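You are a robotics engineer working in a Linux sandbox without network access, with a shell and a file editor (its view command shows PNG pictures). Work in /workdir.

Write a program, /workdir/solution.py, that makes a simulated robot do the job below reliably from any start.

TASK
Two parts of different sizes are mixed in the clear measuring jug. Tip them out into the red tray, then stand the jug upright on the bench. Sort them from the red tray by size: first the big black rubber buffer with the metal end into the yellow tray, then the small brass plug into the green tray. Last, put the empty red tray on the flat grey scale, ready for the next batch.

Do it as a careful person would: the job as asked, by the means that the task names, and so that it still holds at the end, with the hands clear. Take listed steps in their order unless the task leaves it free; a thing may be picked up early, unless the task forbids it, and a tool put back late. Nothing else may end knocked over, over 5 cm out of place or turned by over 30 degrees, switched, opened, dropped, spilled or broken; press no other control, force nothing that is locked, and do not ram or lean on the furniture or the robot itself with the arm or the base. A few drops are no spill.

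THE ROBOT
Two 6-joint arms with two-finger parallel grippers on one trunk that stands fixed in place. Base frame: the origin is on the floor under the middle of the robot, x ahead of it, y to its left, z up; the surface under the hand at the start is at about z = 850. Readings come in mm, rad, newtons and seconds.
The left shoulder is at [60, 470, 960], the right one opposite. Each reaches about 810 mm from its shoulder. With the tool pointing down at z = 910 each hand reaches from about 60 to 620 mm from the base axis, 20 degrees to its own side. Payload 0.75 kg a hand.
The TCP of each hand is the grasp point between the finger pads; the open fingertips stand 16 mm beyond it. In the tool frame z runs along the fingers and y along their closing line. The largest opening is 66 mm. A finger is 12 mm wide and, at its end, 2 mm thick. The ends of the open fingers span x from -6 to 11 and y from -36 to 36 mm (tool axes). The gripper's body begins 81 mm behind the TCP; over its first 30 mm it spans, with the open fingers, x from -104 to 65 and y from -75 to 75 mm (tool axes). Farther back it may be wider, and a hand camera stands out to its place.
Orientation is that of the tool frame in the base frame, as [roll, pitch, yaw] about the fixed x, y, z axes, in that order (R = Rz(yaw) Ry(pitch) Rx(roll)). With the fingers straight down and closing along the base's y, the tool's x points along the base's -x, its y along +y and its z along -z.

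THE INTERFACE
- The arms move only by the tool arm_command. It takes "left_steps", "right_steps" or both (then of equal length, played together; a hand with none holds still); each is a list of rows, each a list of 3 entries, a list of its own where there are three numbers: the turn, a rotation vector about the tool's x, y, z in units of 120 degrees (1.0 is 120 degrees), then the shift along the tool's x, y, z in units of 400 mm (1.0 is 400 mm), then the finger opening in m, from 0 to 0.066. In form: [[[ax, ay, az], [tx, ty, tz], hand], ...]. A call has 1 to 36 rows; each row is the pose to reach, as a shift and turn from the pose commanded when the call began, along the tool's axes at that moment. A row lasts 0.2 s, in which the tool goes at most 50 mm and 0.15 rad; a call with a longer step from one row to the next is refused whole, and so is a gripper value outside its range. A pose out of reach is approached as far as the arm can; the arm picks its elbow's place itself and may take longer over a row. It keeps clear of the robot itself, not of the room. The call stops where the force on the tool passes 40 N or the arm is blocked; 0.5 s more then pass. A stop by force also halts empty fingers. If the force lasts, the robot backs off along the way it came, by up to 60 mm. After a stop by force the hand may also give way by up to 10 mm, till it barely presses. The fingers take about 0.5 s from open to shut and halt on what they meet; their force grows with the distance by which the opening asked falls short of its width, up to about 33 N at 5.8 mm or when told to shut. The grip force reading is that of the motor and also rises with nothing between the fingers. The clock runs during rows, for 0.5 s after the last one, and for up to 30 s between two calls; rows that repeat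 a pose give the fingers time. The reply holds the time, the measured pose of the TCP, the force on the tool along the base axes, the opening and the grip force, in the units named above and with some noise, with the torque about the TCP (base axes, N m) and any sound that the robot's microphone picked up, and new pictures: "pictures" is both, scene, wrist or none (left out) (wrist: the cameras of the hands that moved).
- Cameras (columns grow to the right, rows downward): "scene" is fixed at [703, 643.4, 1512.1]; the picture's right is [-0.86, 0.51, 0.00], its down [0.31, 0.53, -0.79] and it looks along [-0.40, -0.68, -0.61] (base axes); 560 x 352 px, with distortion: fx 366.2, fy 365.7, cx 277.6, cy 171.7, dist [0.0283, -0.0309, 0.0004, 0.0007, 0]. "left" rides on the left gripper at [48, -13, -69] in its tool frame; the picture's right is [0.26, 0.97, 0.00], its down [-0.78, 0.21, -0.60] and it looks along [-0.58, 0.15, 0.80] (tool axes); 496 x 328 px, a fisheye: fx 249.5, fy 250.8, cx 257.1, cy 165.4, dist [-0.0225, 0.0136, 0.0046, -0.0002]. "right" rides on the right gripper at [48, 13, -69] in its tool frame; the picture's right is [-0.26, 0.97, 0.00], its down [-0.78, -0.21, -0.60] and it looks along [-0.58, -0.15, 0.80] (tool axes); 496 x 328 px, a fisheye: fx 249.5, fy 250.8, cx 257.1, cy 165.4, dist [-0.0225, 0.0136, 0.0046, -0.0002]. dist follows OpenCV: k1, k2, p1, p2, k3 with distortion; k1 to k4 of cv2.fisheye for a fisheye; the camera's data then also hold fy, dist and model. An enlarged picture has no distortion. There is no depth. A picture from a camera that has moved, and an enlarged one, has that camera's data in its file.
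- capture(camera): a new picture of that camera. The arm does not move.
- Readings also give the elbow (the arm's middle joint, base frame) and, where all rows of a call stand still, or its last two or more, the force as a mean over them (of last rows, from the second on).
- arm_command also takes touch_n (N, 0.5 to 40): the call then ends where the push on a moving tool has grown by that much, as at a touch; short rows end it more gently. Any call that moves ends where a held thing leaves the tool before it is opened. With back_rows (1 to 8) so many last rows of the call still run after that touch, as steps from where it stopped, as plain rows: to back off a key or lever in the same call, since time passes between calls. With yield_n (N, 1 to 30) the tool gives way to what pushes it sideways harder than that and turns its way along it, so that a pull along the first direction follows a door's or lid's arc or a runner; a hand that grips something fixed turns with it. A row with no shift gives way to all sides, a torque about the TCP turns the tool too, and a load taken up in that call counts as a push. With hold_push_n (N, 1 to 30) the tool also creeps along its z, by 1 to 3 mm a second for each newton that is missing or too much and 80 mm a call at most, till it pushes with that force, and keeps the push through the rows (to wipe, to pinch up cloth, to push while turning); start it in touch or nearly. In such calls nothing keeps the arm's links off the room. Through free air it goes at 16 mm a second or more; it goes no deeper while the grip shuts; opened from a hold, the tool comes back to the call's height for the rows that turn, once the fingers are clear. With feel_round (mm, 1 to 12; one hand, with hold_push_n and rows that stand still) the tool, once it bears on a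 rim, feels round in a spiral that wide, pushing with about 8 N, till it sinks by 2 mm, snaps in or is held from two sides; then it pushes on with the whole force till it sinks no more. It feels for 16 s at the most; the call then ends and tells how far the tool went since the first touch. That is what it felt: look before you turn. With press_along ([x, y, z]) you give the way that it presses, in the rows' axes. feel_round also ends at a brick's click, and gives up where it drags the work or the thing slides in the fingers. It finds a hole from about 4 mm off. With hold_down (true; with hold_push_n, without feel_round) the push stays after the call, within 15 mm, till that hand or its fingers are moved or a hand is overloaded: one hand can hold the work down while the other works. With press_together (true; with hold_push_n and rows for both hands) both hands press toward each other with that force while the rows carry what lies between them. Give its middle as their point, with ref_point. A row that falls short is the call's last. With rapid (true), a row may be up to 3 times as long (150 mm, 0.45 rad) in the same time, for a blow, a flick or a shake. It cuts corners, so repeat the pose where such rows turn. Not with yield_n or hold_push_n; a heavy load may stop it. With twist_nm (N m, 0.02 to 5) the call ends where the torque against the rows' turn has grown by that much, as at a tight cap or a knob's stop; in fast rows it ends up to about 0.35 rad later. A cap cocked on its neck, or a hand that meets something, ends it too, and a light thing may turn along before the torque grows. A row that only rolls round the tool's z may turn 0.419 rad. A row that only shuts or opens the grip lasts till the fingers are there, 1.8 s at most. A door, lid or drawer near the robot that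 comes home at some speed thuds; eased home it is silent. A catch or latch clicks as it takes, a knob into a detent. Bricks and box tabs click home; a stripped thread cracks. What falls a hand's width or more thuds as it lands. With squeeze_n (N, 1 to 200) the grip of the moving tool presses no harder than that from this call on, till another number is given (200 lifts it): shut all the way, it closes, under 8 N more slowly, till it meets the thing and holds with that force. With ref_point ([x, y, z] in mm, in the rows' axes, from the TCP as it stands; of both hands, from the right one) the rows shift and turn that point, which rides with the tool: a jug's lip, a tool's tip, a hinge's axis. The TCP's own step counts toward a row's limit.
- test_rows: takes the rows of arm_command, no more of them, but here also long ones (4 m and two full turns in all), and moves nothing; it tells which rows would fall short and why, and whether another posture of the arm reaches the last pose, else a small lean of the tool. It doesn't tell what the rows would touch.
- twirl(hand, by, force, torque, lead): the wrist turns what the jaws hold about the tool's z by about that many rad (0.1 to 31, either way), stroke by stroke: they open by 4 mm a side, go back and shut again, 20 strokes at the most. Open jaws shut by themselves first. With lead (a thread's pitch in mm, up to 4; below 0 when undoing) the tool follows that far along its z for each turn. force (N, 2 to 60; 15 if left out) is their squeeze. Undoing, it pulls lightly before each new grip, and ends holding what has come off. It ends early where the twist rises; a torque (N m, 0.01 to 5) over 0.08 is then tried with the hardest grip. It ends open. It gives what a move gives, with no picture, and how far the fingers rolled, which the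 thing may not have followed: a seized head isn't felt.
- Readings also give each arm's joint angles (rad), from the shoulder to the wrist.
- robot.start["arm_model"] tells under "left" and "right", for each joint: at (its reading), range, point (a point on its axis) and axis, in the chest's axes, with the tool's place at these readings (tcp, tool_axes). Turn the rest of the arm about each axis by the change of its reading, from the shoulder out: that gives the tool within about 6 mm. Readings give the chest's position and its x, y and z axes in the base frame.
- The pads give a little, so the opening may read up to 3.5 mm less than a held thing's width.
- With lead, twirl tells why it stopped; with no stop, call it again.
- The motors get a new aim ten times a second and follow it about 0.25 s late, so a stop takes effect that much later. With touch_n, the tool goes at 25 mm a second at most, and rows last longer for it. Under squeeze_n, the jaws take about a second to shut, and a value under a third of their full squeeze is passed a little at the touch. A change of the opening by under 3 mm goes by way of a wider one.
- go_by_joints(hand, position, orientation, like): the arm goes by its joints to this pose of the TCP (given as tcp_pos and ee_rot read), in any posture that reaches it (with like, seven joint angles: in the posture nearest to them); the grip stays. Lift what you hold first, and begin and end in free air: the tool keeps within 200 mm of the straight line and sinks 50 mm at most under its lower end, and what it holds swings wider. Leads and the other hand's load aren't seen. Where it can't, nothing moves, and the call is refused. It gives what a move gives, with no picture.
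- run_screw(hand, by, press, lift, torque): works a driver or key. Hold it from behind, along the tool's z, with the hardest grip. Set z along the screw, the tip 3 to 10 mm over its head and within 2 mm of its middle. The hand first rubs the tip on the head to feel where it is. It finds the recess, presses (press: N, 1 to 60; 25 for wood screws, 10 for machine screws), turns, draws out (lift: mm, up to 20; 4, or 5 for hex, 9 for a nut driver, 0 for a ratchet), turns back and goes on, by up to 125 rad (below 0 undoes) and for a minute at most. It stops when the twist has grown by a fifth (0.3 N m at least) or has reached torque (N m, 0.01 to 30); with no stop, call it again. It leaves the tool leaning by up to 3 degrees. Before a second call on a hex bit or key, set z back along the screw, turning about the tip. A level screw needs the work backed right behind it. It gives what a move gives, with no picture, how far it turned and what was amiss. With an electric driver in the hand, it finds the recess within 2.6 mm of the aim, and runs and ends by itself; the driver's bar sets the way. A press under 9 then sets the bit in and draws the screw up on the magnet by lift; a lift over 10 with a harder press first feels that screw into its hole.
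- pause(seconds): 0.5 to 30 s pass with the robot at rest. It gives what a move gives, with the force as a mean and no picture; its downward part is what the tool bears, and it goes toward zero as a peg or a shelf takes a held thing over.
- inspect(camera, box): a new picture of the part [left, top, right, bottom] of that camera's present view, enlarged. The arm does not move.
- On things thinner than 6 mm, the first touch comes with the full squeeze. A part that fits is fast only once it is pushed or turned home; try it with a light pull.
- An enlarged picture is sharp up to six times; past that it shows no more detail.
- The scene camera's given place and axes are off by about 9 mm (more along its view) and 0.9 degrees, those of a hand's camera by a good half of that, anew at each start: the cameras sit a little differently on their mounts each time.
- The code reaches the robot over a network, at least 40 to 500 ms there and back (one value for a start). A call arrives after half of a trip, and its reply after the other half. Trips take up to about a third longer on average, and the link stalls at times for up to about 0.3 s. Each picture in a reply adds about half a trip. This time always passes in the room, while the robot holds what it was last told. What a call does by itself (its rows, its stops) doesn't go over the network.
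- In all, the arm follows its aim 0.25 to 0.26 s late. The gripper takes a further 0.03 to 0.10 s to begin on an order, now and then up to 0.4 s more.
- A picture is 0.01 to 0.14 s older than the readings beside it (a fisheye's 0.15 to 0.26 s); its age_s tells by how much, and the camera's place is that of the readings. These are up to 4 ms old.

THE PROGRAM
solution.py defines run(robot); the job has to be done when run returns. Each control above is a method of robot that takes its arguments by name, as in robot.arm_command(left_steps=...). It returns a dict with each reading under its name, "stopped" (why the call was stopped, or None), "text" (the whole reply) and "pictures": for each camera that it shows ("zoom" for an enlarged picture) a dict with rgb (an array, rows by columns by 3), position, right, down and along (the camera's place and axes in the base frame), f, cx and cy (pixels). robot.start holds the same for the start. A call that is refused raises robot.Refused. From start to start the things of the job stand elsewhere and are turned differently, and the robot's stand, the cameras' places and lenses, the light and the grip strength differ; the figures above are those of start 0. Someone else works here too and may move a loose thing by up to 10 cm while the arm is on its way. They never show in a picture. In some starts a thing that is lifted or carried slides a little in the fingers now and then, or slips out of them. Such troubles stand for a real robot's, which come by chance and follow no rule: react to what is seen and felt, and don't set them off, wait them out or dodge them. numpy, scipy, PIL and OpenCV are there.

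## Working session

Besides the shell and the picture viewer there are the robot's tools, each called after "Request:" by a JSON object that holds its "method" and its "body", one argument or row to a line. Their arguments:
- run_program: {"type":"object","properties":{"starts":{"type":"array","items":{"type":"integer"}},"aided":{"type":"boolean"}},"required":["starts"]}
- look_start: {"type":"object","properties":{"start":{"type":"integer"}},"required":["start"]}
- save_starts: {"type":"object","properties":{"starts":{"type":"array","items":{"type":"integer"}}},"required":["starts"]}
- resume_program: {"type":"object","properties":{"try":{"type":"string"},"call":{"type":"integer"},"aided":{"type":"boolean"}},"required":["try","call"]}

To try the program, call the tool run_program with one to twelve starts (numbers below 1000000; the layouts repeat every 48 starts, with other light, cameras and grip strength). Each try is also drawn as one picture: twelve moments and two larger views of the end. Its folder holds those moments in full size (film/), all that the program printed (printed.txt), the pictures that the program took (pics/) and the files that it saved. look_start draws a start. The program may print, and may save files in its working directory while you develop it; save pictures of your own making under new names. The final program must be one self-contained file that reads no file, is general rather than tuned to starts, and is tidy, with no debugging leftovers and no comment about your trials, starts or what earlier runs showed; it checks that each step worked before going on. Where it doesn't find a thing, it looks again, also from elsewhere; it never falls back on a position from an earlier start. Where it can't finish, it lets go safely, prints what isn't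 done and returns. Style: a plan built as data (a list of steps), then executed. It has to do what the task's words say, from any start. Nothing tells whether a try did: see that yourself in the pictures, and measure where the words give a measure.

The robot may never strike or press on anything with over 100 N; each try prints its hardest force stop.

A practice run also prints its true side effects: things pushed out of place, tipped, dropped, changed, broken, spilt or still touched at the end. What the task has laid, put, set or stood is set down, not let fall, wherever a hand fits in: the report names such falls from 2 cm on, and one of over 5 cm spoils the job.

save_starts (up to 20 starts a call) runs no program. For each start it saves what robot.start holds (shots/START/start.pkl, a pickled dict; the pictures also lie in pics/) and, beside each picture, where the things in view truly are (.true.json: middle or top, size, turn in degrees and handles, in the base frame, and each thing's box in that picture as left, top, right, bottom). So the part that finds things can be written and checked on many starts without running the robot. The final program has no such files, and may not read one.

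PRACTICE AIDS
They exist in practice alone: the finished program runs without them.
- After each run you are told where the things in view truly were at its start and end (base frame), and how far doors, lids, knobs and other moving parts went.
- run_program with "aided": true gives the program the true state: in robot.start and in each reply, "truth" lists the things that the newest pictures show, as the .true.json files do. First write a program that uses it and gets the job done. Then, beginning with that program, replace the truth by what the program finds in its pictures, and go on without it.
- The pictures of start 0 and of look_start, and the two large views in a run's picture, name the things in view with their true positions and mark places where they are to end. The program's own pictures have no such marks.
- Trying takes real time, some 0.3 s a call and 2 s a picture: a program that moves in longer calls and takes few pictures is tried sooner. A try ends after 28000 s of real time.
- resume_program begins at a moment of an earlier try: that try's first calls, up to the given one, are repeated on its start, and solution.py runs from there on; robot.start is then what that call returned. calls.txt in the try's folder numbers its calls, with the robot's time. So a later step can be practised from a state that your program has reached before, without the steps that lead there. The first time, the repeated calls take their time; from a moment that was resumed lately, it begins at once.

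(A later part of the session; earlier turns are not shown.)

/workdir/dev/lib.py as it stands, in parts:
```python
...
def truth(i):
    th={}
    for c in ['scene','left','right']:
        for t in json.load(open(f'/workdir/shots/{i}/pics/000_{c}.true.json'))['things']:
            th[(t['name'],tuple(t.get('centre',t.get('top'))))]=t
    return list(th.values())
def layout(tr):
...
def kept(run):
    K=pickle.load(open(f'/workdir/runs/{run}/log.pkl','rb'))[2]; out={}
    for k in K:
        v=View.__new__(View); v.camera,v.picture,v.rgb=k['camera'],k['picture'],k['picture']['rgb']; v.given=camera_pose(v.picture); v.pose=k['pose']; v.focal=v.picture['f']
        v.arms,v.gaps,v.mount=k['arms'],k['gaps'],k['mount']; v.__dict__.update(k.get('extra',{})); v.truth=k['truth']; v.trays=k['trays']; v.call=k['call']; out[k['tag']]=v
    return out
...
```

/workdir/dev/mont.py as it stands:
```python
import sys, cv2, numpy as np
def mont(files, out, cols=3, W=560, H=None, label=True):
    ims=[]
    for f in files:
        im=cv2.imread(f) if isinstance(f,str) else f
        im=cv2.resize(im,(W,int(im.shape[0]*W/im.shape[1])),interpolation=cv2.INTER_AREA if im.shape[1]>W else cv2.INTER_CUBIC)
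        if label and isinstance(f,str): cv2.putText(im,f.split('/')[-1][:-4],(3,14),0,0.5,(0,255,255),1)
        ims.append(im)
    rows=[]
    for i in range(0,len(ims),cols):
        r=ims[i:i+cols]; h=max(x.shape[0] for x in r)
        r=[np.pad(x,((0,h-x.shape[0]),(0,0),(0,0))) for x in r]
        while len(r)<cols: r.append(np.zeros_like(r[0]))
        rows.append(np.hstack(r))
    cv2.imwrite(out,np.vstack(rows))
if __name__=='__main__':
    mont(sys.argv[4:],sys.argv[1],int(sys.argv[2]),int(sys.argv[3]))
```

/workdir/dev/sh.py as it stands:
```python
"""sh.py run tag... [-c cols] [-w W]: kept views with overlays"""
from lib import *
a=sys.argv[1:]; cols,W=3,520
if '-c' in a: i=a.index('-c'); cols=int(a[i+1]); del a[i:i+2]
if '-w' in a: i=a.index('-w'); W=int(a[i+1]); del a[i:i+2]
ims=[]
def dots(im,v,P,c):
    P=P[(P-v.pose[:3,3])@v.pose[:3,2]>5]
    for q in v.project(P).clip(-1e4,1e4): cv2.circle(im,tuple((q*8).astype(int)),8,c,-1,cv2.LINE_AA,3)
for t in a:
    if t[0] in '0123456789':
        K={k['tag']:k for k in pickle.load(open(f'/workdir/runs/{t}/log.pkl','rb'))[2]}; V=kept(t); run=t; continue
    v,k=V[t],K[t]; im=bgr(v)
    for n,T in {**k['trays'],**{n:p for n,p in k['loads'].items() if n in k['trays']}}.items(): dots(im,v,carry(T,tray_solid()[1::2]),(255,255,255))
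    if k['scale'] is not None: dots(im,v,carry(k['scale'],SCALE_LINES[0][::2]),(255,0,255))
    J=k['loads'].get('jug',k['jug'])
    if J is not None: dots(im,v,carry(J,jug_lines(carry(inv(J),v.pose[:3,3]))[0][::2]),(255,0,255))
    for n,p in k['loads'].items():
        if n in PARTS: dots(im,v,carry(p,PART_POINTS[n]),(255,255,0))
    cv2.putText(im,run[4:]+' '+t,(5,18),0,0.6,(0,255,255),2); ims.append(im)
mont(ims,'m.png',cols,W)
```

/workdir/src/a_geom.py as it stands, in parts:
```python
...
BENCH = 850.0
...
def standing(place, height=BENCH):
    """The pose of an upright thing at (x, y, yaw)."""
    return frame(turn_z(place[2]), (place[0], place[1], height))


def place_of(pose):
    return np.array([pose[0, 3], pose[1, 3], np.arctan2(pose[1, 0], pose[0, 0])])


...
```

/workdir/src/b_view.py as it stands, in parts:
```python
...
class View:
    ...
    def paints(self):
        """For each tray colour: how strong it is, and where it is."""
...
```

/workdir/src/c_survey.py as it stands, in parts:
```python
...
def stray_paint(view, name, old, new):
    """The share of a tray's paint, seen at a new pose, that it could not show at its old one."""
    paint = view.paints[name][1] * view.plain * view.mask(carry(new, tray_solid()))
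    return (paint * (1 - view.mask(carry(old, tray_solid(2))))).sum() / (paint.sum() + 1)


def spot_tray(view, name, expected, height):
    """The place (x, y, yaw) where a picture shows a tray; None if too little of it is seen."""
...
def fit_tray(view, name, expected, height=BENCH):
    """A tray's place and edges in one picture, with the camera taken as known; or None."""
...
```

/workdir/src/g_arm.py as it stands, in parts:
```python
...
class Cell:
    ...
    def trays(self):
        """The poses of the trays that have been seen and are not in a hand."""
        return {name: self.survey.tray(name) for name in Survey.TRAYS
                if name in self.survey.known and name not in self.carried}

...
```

```bash
cd /workdir; cat src/i_grips.py src/d_parts.py; cat runs/014_start24/notes.txt | sed -n 20,100p | cut -c1-170
```

```text
# ---------------------------------------------------------------- choosing how to take and leave things

WALL_DEPTH, WALL_GAP = 15.0, 16.0
Grasp = namedtuple("Grasp", "merit hand pose gap width")
# Where a part can be pinched, as (place on its axis, height over its axis, width): across it, and by its ends.
ACROSS = {"buffer": [(z, 0, 40) for z in (-22, -16, -10, -3)] + [(12, 0, 8), (19, 0, 8)],
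          "plug": [(-12, 0, 31), (-8, 0, 31), (3, 0, 24), (7, 0, 24), (12, 0, 24)]}
ENDS = {"buffer": [(-10, 14, 30), (0, 0, 50)], "plug": [(0, 4, 30)]}
# Points on a shut finger from the middle of its tip, the same whichever way round the hand is.
FINGER_SKIN = np.array([(x * (5 + 0.3 * back), outer * (1.2 + 0.39 * back), -back)
                        for back in (0, 3, 6, 9, 12, 16, 20, 25, 31, 38, 48, 60)
                        for x, outer in ((-1, 0), (0, 0), (1, 0), (-1, 1), (1, 1))])


def from_part(name, pose, points):
    x, y, z = np.moveaxis(carry(inv(pose), points), -1, 0)
    return np.min([beyond(np.hypot(x, y) - rod.radius, abs(z - (rod.low + rod.high) / 2) - (rod.high - rod.low) / 2)
                   for rod in PARTS[name]], axis=0)


def from_trays(trays, place, points):
    """How far points are from the trays; the one that holds the place counts as a pit, the others as blocks."""
    distance = np.full(points.shape[:-1], np.inf)
    for pose in trays.values():
        if (depth := depth_in(pose, place)) > -90:
            x, y, z = np.moveaxis(carry(inv(pose), points), -1, 0)
            out = abs(x) - TRAY_HALF[0], abs(y) - TRAY_HALF[1]
            sides = [-np.maximum(*out) - TRAY_WALL] if depth > 0 else out
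            distance = np.minimum(distance, beyond(*sides, z - TRAY_HEIGHT))
    return distance


def finger_skin(gaps):
    """For each gap, points on both fingers, from the middle between their tips."""
    one = FINGER_SKIN + np.multiply.outer(gaps, (0, 0.5, 0))[..., None, :]
    return np.concatenate([one, one * (1, -1, 1)], axis=-2)


def tool_poses(axes, tips):
    """The two tool poses whose fingers lie along these axes with the middle between their tips at a point."""
    return [frame(axes @ turn_z(flip), tips) @ frame(position=-PAD - FINGER_TIP * UP) for flip in (0, np.pi)]


def pinch_axes(name, pose):
    """Tool axes with which a part might be pinched, each with the places that suit it."""
    lines = [(way, ACROSS[name]) for way in ring(1, 0, 48)[:24] @ pose[:3, :3].T] + [(pose[:3, 2], ENDS[name])]
    for closing, sites in lines:
        down = unit(closing * closing[2] - UP)
        for lean in rad(np.arange(-40, 41, 8)):
            along = turn(lean * closing) @ down
            if abs(closing[2]) < 0.65 and along[2] < -0.74:
                yield np.c_[np.cross(closing, along), closing, along], sites


def plan_grasp(cell, name, pose, others, favoured=(), near=None):
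    """The surest grasp of a part among other parts, or None; if an arm is near, one much as it stands."""
    trays, place, grasps = cell.trays, pose[:3, 3], []
    for axes, sites in pinch_axes(name, pose):
        if near and min(norm(turn_vector(near.aim[:3, :3].T @ axes @ turn_z(flip))) for flip in (0, np.pi)) > 0.25:
            continue
        z, over, width, depth, aside, margin = np.array(
            [(*site, *rest) for site in sites for rest in itertools.product((4, 8, 12), (0, -3, 3), (1.2, 2, 3.2, 4.5, 7))]).T
        tips = place + np.outer(z, pose[:3, 2]) + np.outer(depth - over, axes[:, 2]) + np.outer(aside, axes[:, 0])
        skin = finger_skin(width + 2 * margin)
        points = tips[:, None] + skin @ axes.T
        room = np.min([from_trays(trays, place, points)] + [from_part(*other, points) for other in others.items()], axis=0)
        room = np.minimum(room - 0.06 * skin[..., 2], points[..., 2] - floor_at(trays, place) + 1)
        room = np.minimum(room, from_part(name, pose, points) + 0.3).min(1)
        lever = norm(np.cross(tips - np.outer(depth, axes[:, 2]) - carry(pose, (0, 0, -4)), axes[:, 1]), axis=1)
        merits = (room.clip(max=3.5) + 0.25 * room.clip(3.5, 7) + 0.15 * depth.clip(max=10) - 0.05 * lever
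                  - 0.15 * abs(aside) - 0.7 * (width < 10) - 0.7 * (width > 45) - 2 * (1 + axes[2, 2]) - 2 * axes[2, 1] ** 2)
        k = merits.argmax()
        for arm, tool in itertools.product([near] if near else cell.arms.values(), tool_poses(axes, tips[k])):
            if room[k] < -2.5 or near and near.aim[:3, 0] @ tool[:3, 0] < 0:
                continue
            comfort = min(arm.comfort(tool), arm.comfort(backed(tool, HOVER)), arm.comfort(shifted(tool, 45 * UP)))
            if comfort > 0.1:
                merit = merits[k] + 1.5 * min(comfort, 0.7) + 1.2 * (arm.hand in favoured) - 0.03 * arm.effort(tool)
                grasps.append(Grasp(merit, arm.hand, tool, width[k] + 2 * margin[k], width[k]))
    return max(grasps, key=lambda grasp: grasp.merit, default=None)


def plan_release(cell, arm, name, held, gap, tray, others):
    """The tool's pose that rests a held part on a tray's floor, with room to open the fingers to a gap; or None."""
    best, heading = (-np.inf, None), heading_to(arm.hand, tray[:3, 3])
    for lean, roll, x, y in itertools.product(rad([0, 12, 22, 30, 37, 44]), rad(np.arange(0, 360, 30)),
                                              (0, -25, 25, -48, 48), (0, -22, 22)):
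        part = resting(name, leaning(heading, lean, roll) @ held[:3, :3], carry(tray, (x, y, 0)), TRAY_FLOOR + 1)
        tool = part @ inv(held)
        if ease(arm.hand, tool) < 0.03:
            continue
        skin = carry(tool, finger_skin(gap) + PAD + FINGER_TIP * UP)
        rise = max(TRAY_FLOOR + 2 - skin[:, 2].min(), 0) * UP
        tool, points = shifted(tool, rise), np.vstack([skin, carry(part, PART_POINTS[name])]) + rise
        room = np.min([from_trays(cell.trays, part[:3, 3], points)] + [from_part(*other, points) for other in others.items()])
        merit = 0.04 * min(room, 20) - 0.03 * (part[2, 3] + rise[2] - BENCH) - 0.004 * np.hypot(x, y) - 0.03 * arm.effort(tool)
        if room > 3 and merit + 1 > best[0]:
            comfort = min(arm.comfort(tool), arm.comfort(shifted(tool, 50 * UP)), arm.comfort(backed(tool, HOVER)))
            if comfort > 0.1:
                best = max(best, (merit + min(comfort, 0.8) / 0.8, tool), key=lambda item: item[0])
    return best[1]


def on_scale(scale, quarters):
    """A tray's pose on the middle of the scale's pan, turned by so many right angles."""
    return scale @ frame(turn_z(quarters * np.pi / 2))


def plan_tray_move(cell, name):
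    """How to pinch a tray's wall and stand it on the scale: the hand, the grip in the tray's frame and its turn."""
    tray, best = cell.trays[name], (-np.inf, None)
    neighbours = {other: pose for other, pose in cell.trays.items() if other != name}
    for wall, along, lean in itertools.product(range(4), (0, -20, 20), rad([0, -12, 12, -24, 24, -34, 34])):
        side = turn_z(wall * np.pi / 2)
        tips = side @ (TRAY_HALF[wall % 2] - TRAY_WALL / 2, along, TRAY_HEIGHT - WALL_DEPTH)
        axes = side @ leaning(np.pi / 2, lean)
        room = from_trays(neighbours, tray[:3, 3], carry(tray, tips + finger_skin(WALL_GAP) @ axes.T)).min()
        for arm, grip, quarters in itertools.product(cell.arms.values(), tool_poses(axes, tips), range(4)):
            ends = [tray @ grip, on_scale(cell.scale, quarters) @ grip]
            if min(ease(arm.hand, pose) for pose in ends) < 0.03:
                continue
            comfort = min(arm.comfort(pose) for pose in ends + [backed(end, HOVER) for end in ends])
            twist = abs(arm.joints(ends[0]) - arm.joints(ends[1])).max()
            merit = (min(comfort, 0.8) + 0.1 * min(room, 6) + 0.6 * (quarters % 2) + 0.3 * (wall % 2)
                     - 0.25 * twist - 0.008 * abs(along) - 0.3 * abs(lean) - 0.02 * arm.effort(ends[0]))
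            if comfort > 0.1 and room > -1:
                best = max(best, (merit, (arm.hand, grip, quarters)), key=lambda item: item[0])
    return best[1]


# ---------------------------------------------------------------- finding the parts

Rod = namedtuple("Rod", "material radius low high sides")
PARTS = {"buffer": [Rod("rubber", 20, -25, 3, 24), Rod("mirror", 19, 3, 5, 24), Rod("metal", 4, 5, 25, 12)],
         "plug": [Rod("brass", 15.6, -15, -3, 6), Rod("brass", 12, -3, 15, 24)]}
BULK = {"buffer": -10.0, "plug": -2.0}   # where on its axis the middle of a part's body lies
LEANS = ((0, 1), (180, 1), (90, 12), (62, 8), (125, 8), (155, 6))   # tilts (degrees) to try, each in so many directions
PART_POINTS = {name: np.vstack([ring(rod.radius, z, rod.sides) for rod in rods for z in (rod.low, rod.high)])
               for name, rods in PARTS.items()}


def resting(name, axes, place, floor):
    """A part's pose with these axes, over a place (x, y) and touching a floor."""
    return frame(axes, (place[0], place[1], floor - (PART_POINTS[name] @ axes[2]).min()))


def part_evidence(view, trays):
    """A view's materials, without what the trays hide or mimic."""
    inside = view.mask(*(carry(pose, tray_solid(-TRAY_WALL) + TRAY_WALL * UP)[1::2] for pose in trays.values()))
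    outside = view.mask(*(carry(pose, tray_solid()) for pose in trays.values())) * (1 - inside)
    yellow = view.mask(*(carry(pose, tray_solid(3)) for name, pose in trays.items() if name == "yellow"))
    seen = view.materials
    evidence = {"brass": np.where(yellow > 0, -0.1, np.maximum(seen["brass"], 2.4 * seen["glint"] * inside - 1)),
                "rubber": np.where(inside > 0, seen["rubber"], seen["black"]) - yellow * seen["brass"].clip(0),
                **{name: np.where(inside > 0, seen[name], seen[name].clip(max=0) + seen["glint"])
                   for name in ("metal", "mirror")}}
    return {"shown": view.clear * (1 - 0.7 * outside), "plug": seen["brass"].clip(0) * (1 - yellow),
            "buffer": np.maximum(evidence["rubber"], evidence["metal"] * inside).clip(0),
            **{name: np.where((outside > 0) & (image < 0), 0.3 * image, image) for name, image in evidence.items()}}


def part_match(view, evidence, name, pose):
    """How much (mm2) of a part's silhouette looks as it should, less what does not, and how much of it shows;
    then the same (mm) for its outline."""
    eye = (view.pose[:3, 3] - pose[:3, 3]) @ pose[:3, :3]
    pixels = view.project(carry(pose, PART_POINTS[name]))
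    low = np.maximum(pixels.min(0), 0).astype(int)
    high = np.minimum(pixels.max(0) + 2, view.rgb.shape[1::-1]).astype(int)
    if (high <= low).any():
        return np.zeros(4)
    rods, window, size = PARTS[name], np.s_[low[1]:high[1], low[0]:high[0]], norm(eye) / view.focal
    covered, first = np.zeros((high - low)[::-1], np.uint8), np.cumsum([0] + [2 * rod.sides for rod in rods])
    edges, clear, total = view.edges[window], view.clear[window], np.zeros(4)
    for k in sorted(range(len(rods)), key=lambda k: abs(2 * eye[2] - rods[k].low - rods[k].high)):
        corners = cv2.convexHull((pixels[first[k]:first[k + 1]] - low).astype(np.float32))[:, 0] @ [1, 1j]
        corners = np.r_[corners, corners[0]]
        lengths = np.r_[0, np.cumsum(abs(np.diff(corners)))]
        marks = np.interp(np.arange(0, lengths[-1], 2 / size), lengths, corners)
        middles, ways = (marks[1:] + marks[:-1]) / 2, np.diff(marks)
        at = middles.imag.round().astype(int).clip(0, len(covered) - 1), middles.real.round().astype(int).clip(0, covered.shape[1] - 1)
        free = (1 - covered[at]) * clear[at]
        shape = np.zeros_like(covered)
        fill_hull(shape, pixels[first[k]:first[k + 1]] - low)
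        match, shown = (evidence[kind][window][shape > covered].sum() * size ** 2 for kind in (rods[k].material, "shown"))
        total += (match, abs(match) if rods[k].material == "mirror" else shown,
                  -2 * free @ (edges[at] * np.conj(ways / abs(ways)) ** 2).real, 2 * free.sum())
        covered |= shape
    return total


def part_blend(view, evidence, name, pose):
    """The share of a band round a part's silhouette that looks like the part as well."""
    inner, outer = (view.mask(carry(pose, PART_POINTS[name] + by * unit(PART_POINTS[name]))) for by in (4, 16))
    band = (outer - inner) * view.clear
    return (band * evidence[name]).sum() / (band.sum() + 1)


def spot_part(views, trays, name, middle, reach):
    """Places (x, y) within reach of a middle where something like the part shows, the best first."""
    cell, radius = 2.0, {"buffer": 19, "plug": 14}[name]
    corner, shape = middle[:2] - reach - 40, (int(reach + 40),) * 2
    plan = sum(view.plan(part_evidence(view, trays)[name], corner, shape, cell, TRAY_FLOOR + radius)
               for view in views) / len(views)
    grid = np.stack(np.mgrid[:shape[0], :shape[1]], axis=-1) * cell + corner
    score = (blur(plan, 0.5 * radius / cell) - blur(plan, 1.5 * radius / cell)) * (norm(grid - middle[:2], axis=2) < reach)
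    peaks = (score == cv2.dilate(score, np.ones((15, 15), np.uint8))) & (score > 0.12)
    places = list(grid[peaks][np.argsort(-score[peaks])])
    if name == "buffer":   # standing on the bench, it shows little but the rim of its grey plate
        rim = loop(ring(19.5, 30, 48), 3)
        places[:0] = [place[:2] for place in spot_shape(views, [rim], BENCH, [0.0], middle, reach)[:1]
                      if floor_at(trays, place) == BENCH
                      and max(line_support(view, standing(place), lambda eye: rim) for view in views) > 0.5]
    return places


def fit_part(views, trays, name, place, known=None):
    """A part's pose near a place, or near a known pose, and how well (up to 1) the views bear it out."""
    seen = [(view, part_evidence(view, trays)) for view in views]
    floor, bulk, dice = floor_at(trays, place), BULK[name] * UP, np.random.default_rng(0)
    spread = np.array([4, 4, 1.5, 0.16, 0.16, 0.4 * (name == "plug")])

    def pose_of(axes, at):
        return shifted(resting(name, axes, at - axes @ bulk, floor), max(at[2], 0) * UP)

    def rated(axes, at):
        pose = pose_of(axes, at)
        return np.mean([part_match(*pair, name, pose) @ (1, 0, 5, 0) for pair in seen]) - 8 * pose[2, 3], axes, at

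    def bettered(fit, moves, size):
        for move in dice.normal(size=(moves, 6)) * spread * size * (dice.random((moves, 6)) < 0.6):
            fit = max(fit, rated(fit[1] @ turn(move[3:]), fit[2] + move[:3]), key=lambda fit: fit[0])
        return fit

    if known is None:
        fits = [rated(turn_z(azimuth) @ turn_y(rad(tilt)), np.r_[place[:2], 0]) for tilt, count in LEANS
                for azimuth in np.arange(count) * 2 * np.pi / count]
    else:
        fits = [rated(known[:3, :3], np.r_[carry(known, bulk)[:2], 0])] * 4
    for count, moves, size in ((40, 30, 1.0), (14, 60, 0.7), (5, 120, 0.45), (2, 120, 0.2)):
        fits = sorted((bettered(fit, moves, size) for fit in fits[:count]), key=lambda fit: -fit[0])
    pose = pose_of(*fits[0][1:])
    match, area, backed, length = np.sum([part_match(*pair, name, pose) for pair in seen], axis=0)
    blend = np.mean([part_blend(*pair, name, pose) for pair in seen])
    by_colour = match / max(area, 3 * PARTS[name][0].radius ** 2 * len(views)) - 1.5 * blend
    return pose, 0.25 * by_colour + 0.75 * backed / max(length, 100 * len(views))


def depth_in(tray, place):
    """How far a place lies inside a tray's inner walls; below 0 outside them."""
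    return (TRAY_HALF - TRAY_WALL - abs(carry(inv(tray), np.r_[place[:2], BENCH])[:2])).min()


def floor_at(trays, place):
    return TRAY_FLOOR if any(depth_in(pose, place) > 0 for pose in trays.values()) else BENCH


[32] look scene gry  red [301.6 -32.8   2.7]
[34] look scene gry  red [301.1 -33.3   2.6]
[36] look scene gry  red [301.  -33.5   2.6]
[38] look scene gry  red [299.8 -33.7   2.7]
[43] follow left touch err [ 0.9 -1.8  2.2]
[46] put_down left <[317.  302.4 935.7] tilt120 yaw-1>
[48] look left gry  red [300.5 -31.8   2.5]
[48] refit_jug 0.57 [319.  400.2   1.6]
[52] look right gr  red [303.6 -29.3   4.2]
[53] fit_part buffer 1 <[316.3 -21.3 880. ] tilt3 yaw-114> 0.90
[55] look right gr  red [304.1 -28.2   4.3]
[56] fit_part plug 1 <[309.   17.9 875.2] tilt17 yaw-146> 0.72
[56] == bring buffer red
[56] == bring plug red
[56] == bring buffer yellow
[59] look left gry MOVED {'red'} red [304.8 -20.3   2.6]
[60] fit_part buffer 1 <[317.8 -13.  879.4] tilt1 yaw100> 0.92
[62] look left ry  red [306.2 -20.1   2.5]
[63] fit_part buffer 2 <[319.3 -12.  879.3] tilt1 yaw-61> 0.90
[63] fit_part plug 2 <[312.2  24.9 869.3] tilt179 yaw94> 0.72
[63] plan_grasp buffer (8.86 left <[319.4  -9.  879.8] tilt179 yaw-91> 54.00 40.00)
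[65] look left r  red [306.7 -20.3   2.5]
[66] fit_part buffer 1 <[319.  -12.9 879.2] tilt0 yaw-61> 0.91
[66] plan_grasp buffer (7.74 left <[319.1  -9.9 879.7] tilt180 yaw-91> 54.00 40.00)
[72] follow left touch err [ 0.4  1.7 -3.1]
[73] close_in left err [-2.  -0.7  3.1] gap 38.40
[77] look left   red [306.7 -20.3   2.5]
[78] look scene gry  red [307.4 -22.7   2.8]
[81] follow left touch err [0.3 0.9 0.3]
[84] put_down left <[492. 189. 882.] tilt158 yaw29>
[85] look left r  red [306.6 -22.5   3. ]
[86] fit_part buffer 1 <[499.3 197.7 885.4] tilt28 yaw144> 0.48
[88] look left g  red [306.4 -22.6   3. ]
[90] look left gry  red [306.8 -22.8   2.9]
[92] look left gy  red [306.5 -23.2   3. ]
[94] look left ry  red [307.1 -21.5   2.9]
[95] fit_part buffer 1 <[305.8  19.3 881. ] tilt6 yaw-36> 0.37
[96] fit_part buffer 1 <[197.9  -2.4 874.9] tilt161 yaw-70> 0.15
[97] fit_part buffer 1 <[ 211.  -152.5  869.6] tilt112 yaw150> 0.31
[99] look left gr  red [306.6 -21.2   2.9]
[100] fit_part buffer 1 <[531.4 -47.8 885.3] tilt27 yaw11> 0.24
[102] look left gry  red [306.4 -21.2   2.9]
[103] fit_part buffer 1 <[500.7 190.5 880.4] tilt4 yaw98> 0.79
[103] == bring plug green
[107] look right g  red [306.1 -21.4   2.9]
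[109] look right gry  red [302.5 -22.7   2.4]
[111] look right gr  red [303.4 -22.4   2.6]
[112] fit_part plug 1 <[309.4  20.3 870. ] tilt175 yaw155> 0.72
[114] look right r  red [304.1 -22.    2.8]
[115] fit_part buffer 2 <[304.7  16.9 880.9] tilt6 yaw94> 0.26
[115] fit_part plug 2 <[309.5  20.8 869.6] tilt177 yaw155> 0.75
[115] plan_grasp plug (8.23 right <[310.3  17.2 880.2] tilt164 yaw94> 45.00 31.00)
[117] look right r  red [304.2 -22.    2.8]
[118] fit_part plug 1 <[309.5  21.2 869.5] tilt178 yaw155> 0.92
[118] plan_grasp plug (7.08 right <[310.5  14.9 880.1] tilt172 yaw95> 45.00 31.00)
[124] follow right touch err [-0.7 -0.2 -0.2]
[125] close_in right err [ 0.3 -0.5  0.2] gap 30.10
[128] look right g  red [302.9 -22.5   2.7]
[131] follow right touch err [ 1.1 -0.   0.5]
[134] put_down right <[469.5 -17.9 886.2] tilt158 yaw-134>
[135] look right g  red [302.7 -22.6   2.6]
[136] fit_part plug 1 <[482.4  -7.  869.2] tilt179 yaw-120> 0.88
[136] == put_on_scale red
[138] look right gr  red [303.7 -23.3   2.6]
[138] spot_scale (0.72 [ 362.5 -206.5   -0. ])
[139] refit_scale 0.86 [ 362. -207.   -0.]
[141] look right ry  red [304.5 -21.4   2.6]
[141] plan_tray_move (right <[ -3.  -58.5  35.5] tilt180 yaw-0> 3)
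[143] look right r  red [304.2 -21.2   2.6]
[148] follow right touch err [-1.   0.5  0.6]
[149] close_in right err [-0.8  1.   2.3] gap 1.90
[152] look right   red [304.2 -21.2   2.6]
[152] refit_scale 0.71 [ 363.5 -204.5   -0. ]
[155] follow right touch err [ 0.1 -0.1  0.7]
[158] put_down right <[ 304.1 -200.2  901.2] tilt180 yaw-91>
[160] look right gry  red [ 364.  -204.8  -91.1]
[160] refit_scale 0.63 [ 363.5 -205.5   -0. ]
[160] == stand_clear
[161] cpu 186.91
```

```bash
cd /workdir/dev; python sh.py 014_start24 w77 w85 z86 w88 w90 w92 -c 3 -w 500; cat ../src/b_view.py
```

```text
# ---------------------------------------------------------------- pictures

BENCH_GRID = np.array(list(itertools.product(range(260, 620, 6), range(-400, 460, 6), [BENCH])))


def sample(image, pixels, outside=np.nan):
    return map_coordinates(image, [pixels[..., 1], pixels[..., 0]], order=1, cval=outside)


def blur(image, sigma):
    return cv2.GaussianBlur(image.astype(np.float32), (0, 0), sigma)


def fill_hull(image, pixels, value=1):
    hull = cv2.convexHull(np.clip(pixels * 8, -1e5, 1e5).astype(np.int32))
    cv2.fillConvexPoly(image, hull, value, shift=3)


def edge_field(rgb, valid, size=1.0):
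    """Faint and strong edges alike, as complex numbers of length up to 1 at twice their normal's angle."""
    valid = cv2.erode(valid, np.ones((2 * round(3 * size) + 1,) * 2, np.uint8)) > 0.99
    by_row, by_column = np.gradient(blur(np.log(rgb + 30.0), 0.9 * size), axis=(0, 1))
    slope = by_column + 1j * by_row
    power = (abs(slope) ** 2).sum(2) * valid
    noise = np.median(power[valid]) if valid.any() else 0
    field = (slope ** 2).sum(2) * valid / (blur(power, 3 * size) + 2 * noise + 1e-7)
    field = sum(part * (blur(image, 2 * size) - 0.7 * blur(image, 8 * size)) for part, image in ((1, field.real), (1j, field.imag)))
    return (field / np.maximum(abs(field), 0.4)).astype(np.complex64)


def camera_pose(picture):
    u, _, v = np.linalg.svd(np.c_[picture["right"], picture["down"], picture["along"]])
    return frame(u @ v, picture["position"])


class View:
    """A picture with the arm's readings at that time; `pose` is the camera's best known pose."""

    def __init__(self, camera, picture, reading, mounts):
        self.camera, self.picture, self.rgb = camera, picture, picture["rgb"]
        self.given = self.pose = camera_pose(picture)
        self.focal = picture["f"]
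        self.arms = {hand: read_joints(reading, hand) for hand in SIDE}
        self.gaps = {hand: reading[hand + "_finger_gap"] for hand in SIDE}
        self.mount = mounts.get(camera)

    def project(self, points, pose=None):
        pose, lens = self.pose if pose is None else pose, self.picture
        local = (np.asarray(points, float) - pose[:3, 3]) @ pose[:3, :3]
        x, y, z = local[..., 0], local[..., 1], local[..., 2]
        if lens.get("model") == "fisheye":
            radius = np.hypot(x, y) + 1e-9
            angle = np.arctan2(radius, z)
            scale = angle * np.polyval([*lens["dist"][3::-1], 1], np.minimum(angle, 1.5) ** 2) / radius
            x, y = x * scale, y * scale
        else:
            x, y = x / np.maximum(z, 1), y / np.maximum(z, 1)
            if "dist" in lens:
                k1, k2, p1, p2, k3 = lens["dist"]
                r2 = np.minimum(x * x + y * y, 1.5)
                gain = np.polyval([k3, k2, k1, 1], r2)
                x, y = (x * gain + 2 * p1 * x * y + p2 * (r2 + 2 * x * x),
                        y * gain + 2 * p2 * x * y + p1 * (r2 + 2 * y * y))
        return np.stack([x * lens["f"] + lens["cx"], y * lens.get("fy", lens["f"]) + lens["cy"]], axis=-1)

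    def outline(self, points, along, outward, pose=None):
        """Pixels of outline points and the outward normals there."""
        pixels = self.project(points, pose)
        normals = unit(self.project(points + 0.3 * along, pose) - pixels)[..., ::-1] * [1, -1]
        side = ((self.project(points + 0.3 * outward, pose) - pixels) * normals).sum(-1, keepdims=True)
        return pixels, np.where(side < 0, -normals, normals)

    def plan(self, image, corner, shape, cell, height, outside=0.0):
        """The image laid onto a level plane: rows run along x and columns along y."""
        x, y = np.mgrid[:shape[0], :shape[1]] * cell
        pixels = self.project(np.stack([x + corner[0], y + corner[1], np.full(shape, height)], axis=-1))
        return cv2.remap(image.astype(np.float32), pixels.astype(np.float32), None, cv2.INTER_LINEAR,
                         borderValue=outside)

    def mask(self, *solids):
        """1 where any of these convex solids, each given by its points, appears."""
        image = np.zeros(self.rgb.shape[:2], np.uint8)
        for points in solids:
            ahead = unit(points - self.pose[:3, 3]) @ self.pose[:3, 2] > 0.2
            if ahead.sum() > 2:
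                fill_hull(image, self.project(points[ahead]))
        return image.astype(np.float32)

    @cached_property
    def plain(self):
        """1 where neither the robot nor a blind is in the way."""
        return self.clear

    def blind(self, solids):
        self.plain = self.clear * (1 - self.mask(*solids))

    @cached_property
    def clear(self):
        """1 where neither the robot nor the rim of the lens hides the room."""
        hidden = np.zeros(self.rgb.shape[:2], np.uint8)
        if self.mount is None:
            for hand, q in self.arms.items():
                tool, elbow, wrist = skeleton(hand, q)
                jaws = [finger_corners(self.gaps[hand], side, (0, 70)) for side in (1, -1)]
                body = np.array(list(itertools.product((-100, 40), (-60, 60), (-81, -130))))
                ball = np.array(list(itertools.product((-25, 25), repeat=3)))
                links = [np.vstack([a + ball, b + ball]) for a, b in
                         ((shoulder(hand), elbow), (elbow, wrist), (wrist, carry(tool, (0, 0, -100))))]
                for solid in links + [carry(tool, points) for points in jaws + [body]]:
                    if ((solid - self.pose[:3, 3]) @ self.pose[:3, 2]).min() > 20:
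                        fill_hull(hidden, self.project(solid))
        else:
            gap = self.gaps[self.camera]
            for side in (1, -1):
                knuckle = itertools.product((-25, 27), (side * (gap / 2 + 3), side * (gap / 2 + 32)), (-30, -70))
                for solid in (finger_corners(gap, side, np.linspace(0, 70, 15)), np.array(list(knuckle))):
                    fill_hull(hidden, self.project(solid, self.mount))
            if self.picture.get("model") == "fisheye":
                row, column = np.indices(hidden.shape)
                hidden[np.hypot(column - self.picture["cx"], row - self.picture["cy"]) > 1.1 * self.focal] = 1
            margin = 2 * int(0.012 * self.focal) + 1
            hidden = cv2.dilate(hidden, np.ones((margin, margin), np.uint8))
        return 1 - hidden.astype(np.float32)

    @cached_property
    def grey(self):
        """The bench's colour: the median of what is bright and dull where the bench should be."""
        pixels = self.project(BENCH_GRID)
        rgb = np.stack([sample(channel * self.clear, pixels, 0) for channel in np.moveaxis(self.rgb, 2, 0)], axis=1)
        total = rgb.sum(1)
        dull = (total > 200) & (rgb.max(1) < 250) & (np.ptp(rgb, axis=1) < 0.11 * total)
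        return np.median(rgb[dull], axis=0) if dull.sum() > 20 else np.full(3, 140, np.float32)

    @cached_property
    def colour(self):
        """The picture without its colour cast."""
        return self.rgb * (self.grey.mean() / self.grey)

    @cached_property
    def brightness(self):
        return blur(np.log(self.rgb.mean(2) + 30), 0.8)

    @cached_property
    def paints(self):
        """For each tray colour: how strong it is, and where it is."""
        red, green, blue = np.moveaxis(self.colour, 2, 0)
        total = red + green + blue + 40
        strength = {"red": red - (green + blue) / 2, "green": green - (red + blue) / 2,
                    "yellow": (red + green) / 2 - blue}
        where = {"red": (red - np.maximum(green, blue) > 0.12 * total) & (green - blue < 0.45 * (red - blue)),
                 "green": (green - red > 0.07 * total) & (green - blue > 0.02 * total),
                 "yellow": (np.minimum(red, green) - blue > 0.10 * total) & (green > 0.6 * red) & (red > 0.9 * green)}
        patch = np.ones((2 * int(min(0.02 * self.focal, 8)) + 1,) * 2, np.uint8)
        whole = {name: cv2.morphologyEx(cv2.medianBlur(where[name].astype(np.uint8), 3), cv2.MORPH_CLOSE, patch)
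                 for name in where}
        return {name: (blur(strength[name], 0.7), whole[name].astype(np.float32)) for name in where}

    @cached_property
    def materials(self):
        """For each material of the parts: from -1 where it is not, by 0 where unsure, to 1 where it is."""
        red, green, blue = np.moveaxis(blur(self.colour, 0.8), 2, 0)
        total = red + green + blue + 40
        light = (total - 40) / self.grey.sum()
        brass = (((np.minimum(red, green) - blue) / total - 0.08) / 0.02).clip(-1, 1)
        brass[binary_fill_holes(brass > 0) & (light > 1.0)] = 1
        dull = ((0.1 - abs(red - green) / total) / 0.03).clip(-1, 1)
        dark = ((0.68 - light) / 0.1).clip(-1, 1)
        free = self.clear * (1 - brass.clip(0))
        rubber, metal = np.minimum(dull, dark) * free, np.minimum(dull, 0.5 - 0.5 * dark) * free
        black = np.minimum(dull, ((0.36 - light) / 0.08).clip(-1, 1)) * free
        return {"brass": (brass + 0.7 * rubber.clip(0)).clip(-1, 1) * self.clear, "rubber": rubber,
                "black": black, "metal": metal, "mirror": metal.clip(0) + 0.5 * rubber.clip(0) - 0.8 * black.clip(0),
                "glint": 0.5 * ((light - 1.2) / 0.1).clip(0, 1) * free}

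    @cached_property
    def edges(self):
        return edge_field(self.rgb, self.clear, max(1.0, self.focal / 330))

    def support(self, points, along):
        """For points of a line, how well an edge runs along it (up to 1), and whether they are in view."""
        pixels = self.project(points)
        way = (self.project(points + 0.3 * along) - pixels) @ [1, 1j]
        return -(sample(self.edges, pixels, 0) * np.conj(way / abs(way)) ** 2).real, sample(self.plain, pixels, 0)

    def snap(self, image, pixels, normals, reach, least, region=None):
        """Find the steepest fall of the image along each normal, within reach pixels.

        With a region, the fall has to lead out of it. Returns which were found, and where.
        """
        steps = np.arange(-np.ceil(reach) - 3, np.ceil(reach) + 3.1, 0.5)
        line = pixels[:, None] + steps[:, None] * normals[:, None]
        values = sample(image, line)
        fall = np.nan_to_num(values[:, 5:-7] - values[:, 7:-5])
        allowed = np.ones_like(fall, bool)
        if region is not None:
            inside, free = sample(region, line), sample(self.plain, line)
            allowed = (inside[:, :-12] > 0.5) & (inside[:, 12:] < 0.5) & (free[:, 6:-6] > 0.9)
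        rows, best = np.arange(len(pixels)), np.where(allowed, fall, 0).argmax(1)
        middle = np.clip(best, 1, fall.shape[1] - 2)
        before, peak, after = (fall[rows, middle + k] for k in (-1, 0, 1))
        found = (best == middle) & (peak > least) & (peak >= np.maximum(before, after))
        offset = steps[6:-6][middle] + 0.25 * (before - after) / np.minimum(before - 2 * peak + after, -1e-6)
        return found, pixels + offset[:, None] * normals


def box_around(view, points, margin=0.0):
    """The square of a camera's picture that holds the points, as far as the picture goes."""
    height, width = view.rgb.shape[:2]
    pixels = np.clip(view.project(points), 0, [width, height])
    low, high = pixels.min(0) - margin, pixels.max(0) + margin
    half = np.maximum((high - low) / 2, 20)
    middle = (low + high) / 2
    return [int(v) for v in np.clip(np.r_[middle - half, middle + half], 0, [width - 1, height - 1] * 2)]
```

View /workdir/dev/m.png

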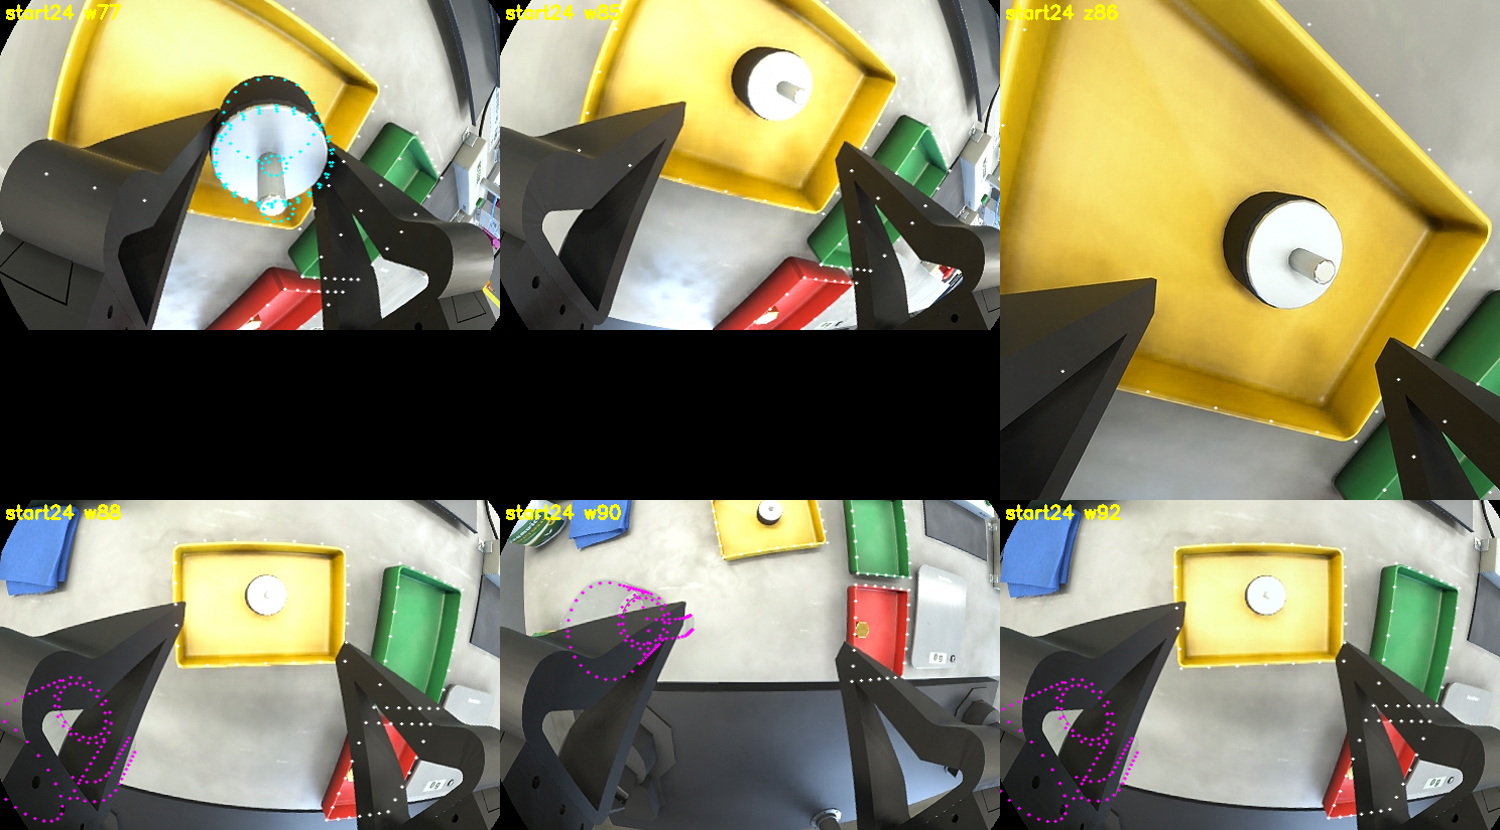

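```bash
cd /workdir/dev; cat > t43.py <<'E'
from lib import *
K=kept('014_start24')
ims=[]
for tag in ('w77','w85','w88','w90','w92','w102'):
    v=K[tag]
    tr=v.truth['things'] if isinstance(v.truth,dict) else v.truth
    T=layout(tr)
    exp=place_of(v.trays['yellow'])
    s=spot_tray(v,'yellow',exp,BENCH); f=fit_tray(v,'yellow',exp)
    print(tag,'believed',exp,'spot',s,'fit',None if f is None else (f[0],len(f[1][0])),'true',[(t['centre'],t['yaw']) for t in tr if t['name']=='parts tray' and t['centre'][1]>120], None if f is None else stray_paint(v,'yellow',v.trays['yellow'],standing(f[0])))
    ims.append((v.paints['yellow'][1]*255).astype(np.uint8))
cv2.imwrite('m.png',np.vstack([np.hstack(ims[:3]),np.hstack(ims[3:])]))
E
python t43.py
```

```text
w77 believed [495.71 191.31  -1.35] spot None fit None true [([484.0, 194.0, 867.0], 103.0)] None
w85 believed [495.32 191.27  -1.35] spot [488.   184.    -1.35] fit (array([492.01, 194.36,  -1.36]), 35) true [([483.0, 196.0, 867.0], 103.0)] 0.0049883425
w88 believed [494.89 191.26  -1.35] spot [492.   192.    -1.35] fit (array([491.46, 193.76,  -1.35]), 55) true [([483.0, 196.0, 867.0], 103.0)] 7.7567485e-05
w90 believed [494.18 191.09  -1.35] spot [496.   188.    -1.35] fit (array([492.45, 192.29,  -1.35]), 40) true [([483.0, 196.0, 867.0], 103.0)] 0.0
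w92 believed [493.14 191.04  -1.35] spot [492.   192.    -1.35] fit (array([492.32, 193.25,  -1.35]), 55) true [([483.0, 196.0, 867.0], 103.0)] 0.0
w102 believed [492.69 192.25  -1.35] spot [496.   200.    -1.35] fit (array([492.08, 193.95,  -1.35]), 61) true [([483.0, 196.0, 867.0], 103.0)] 0.0
```

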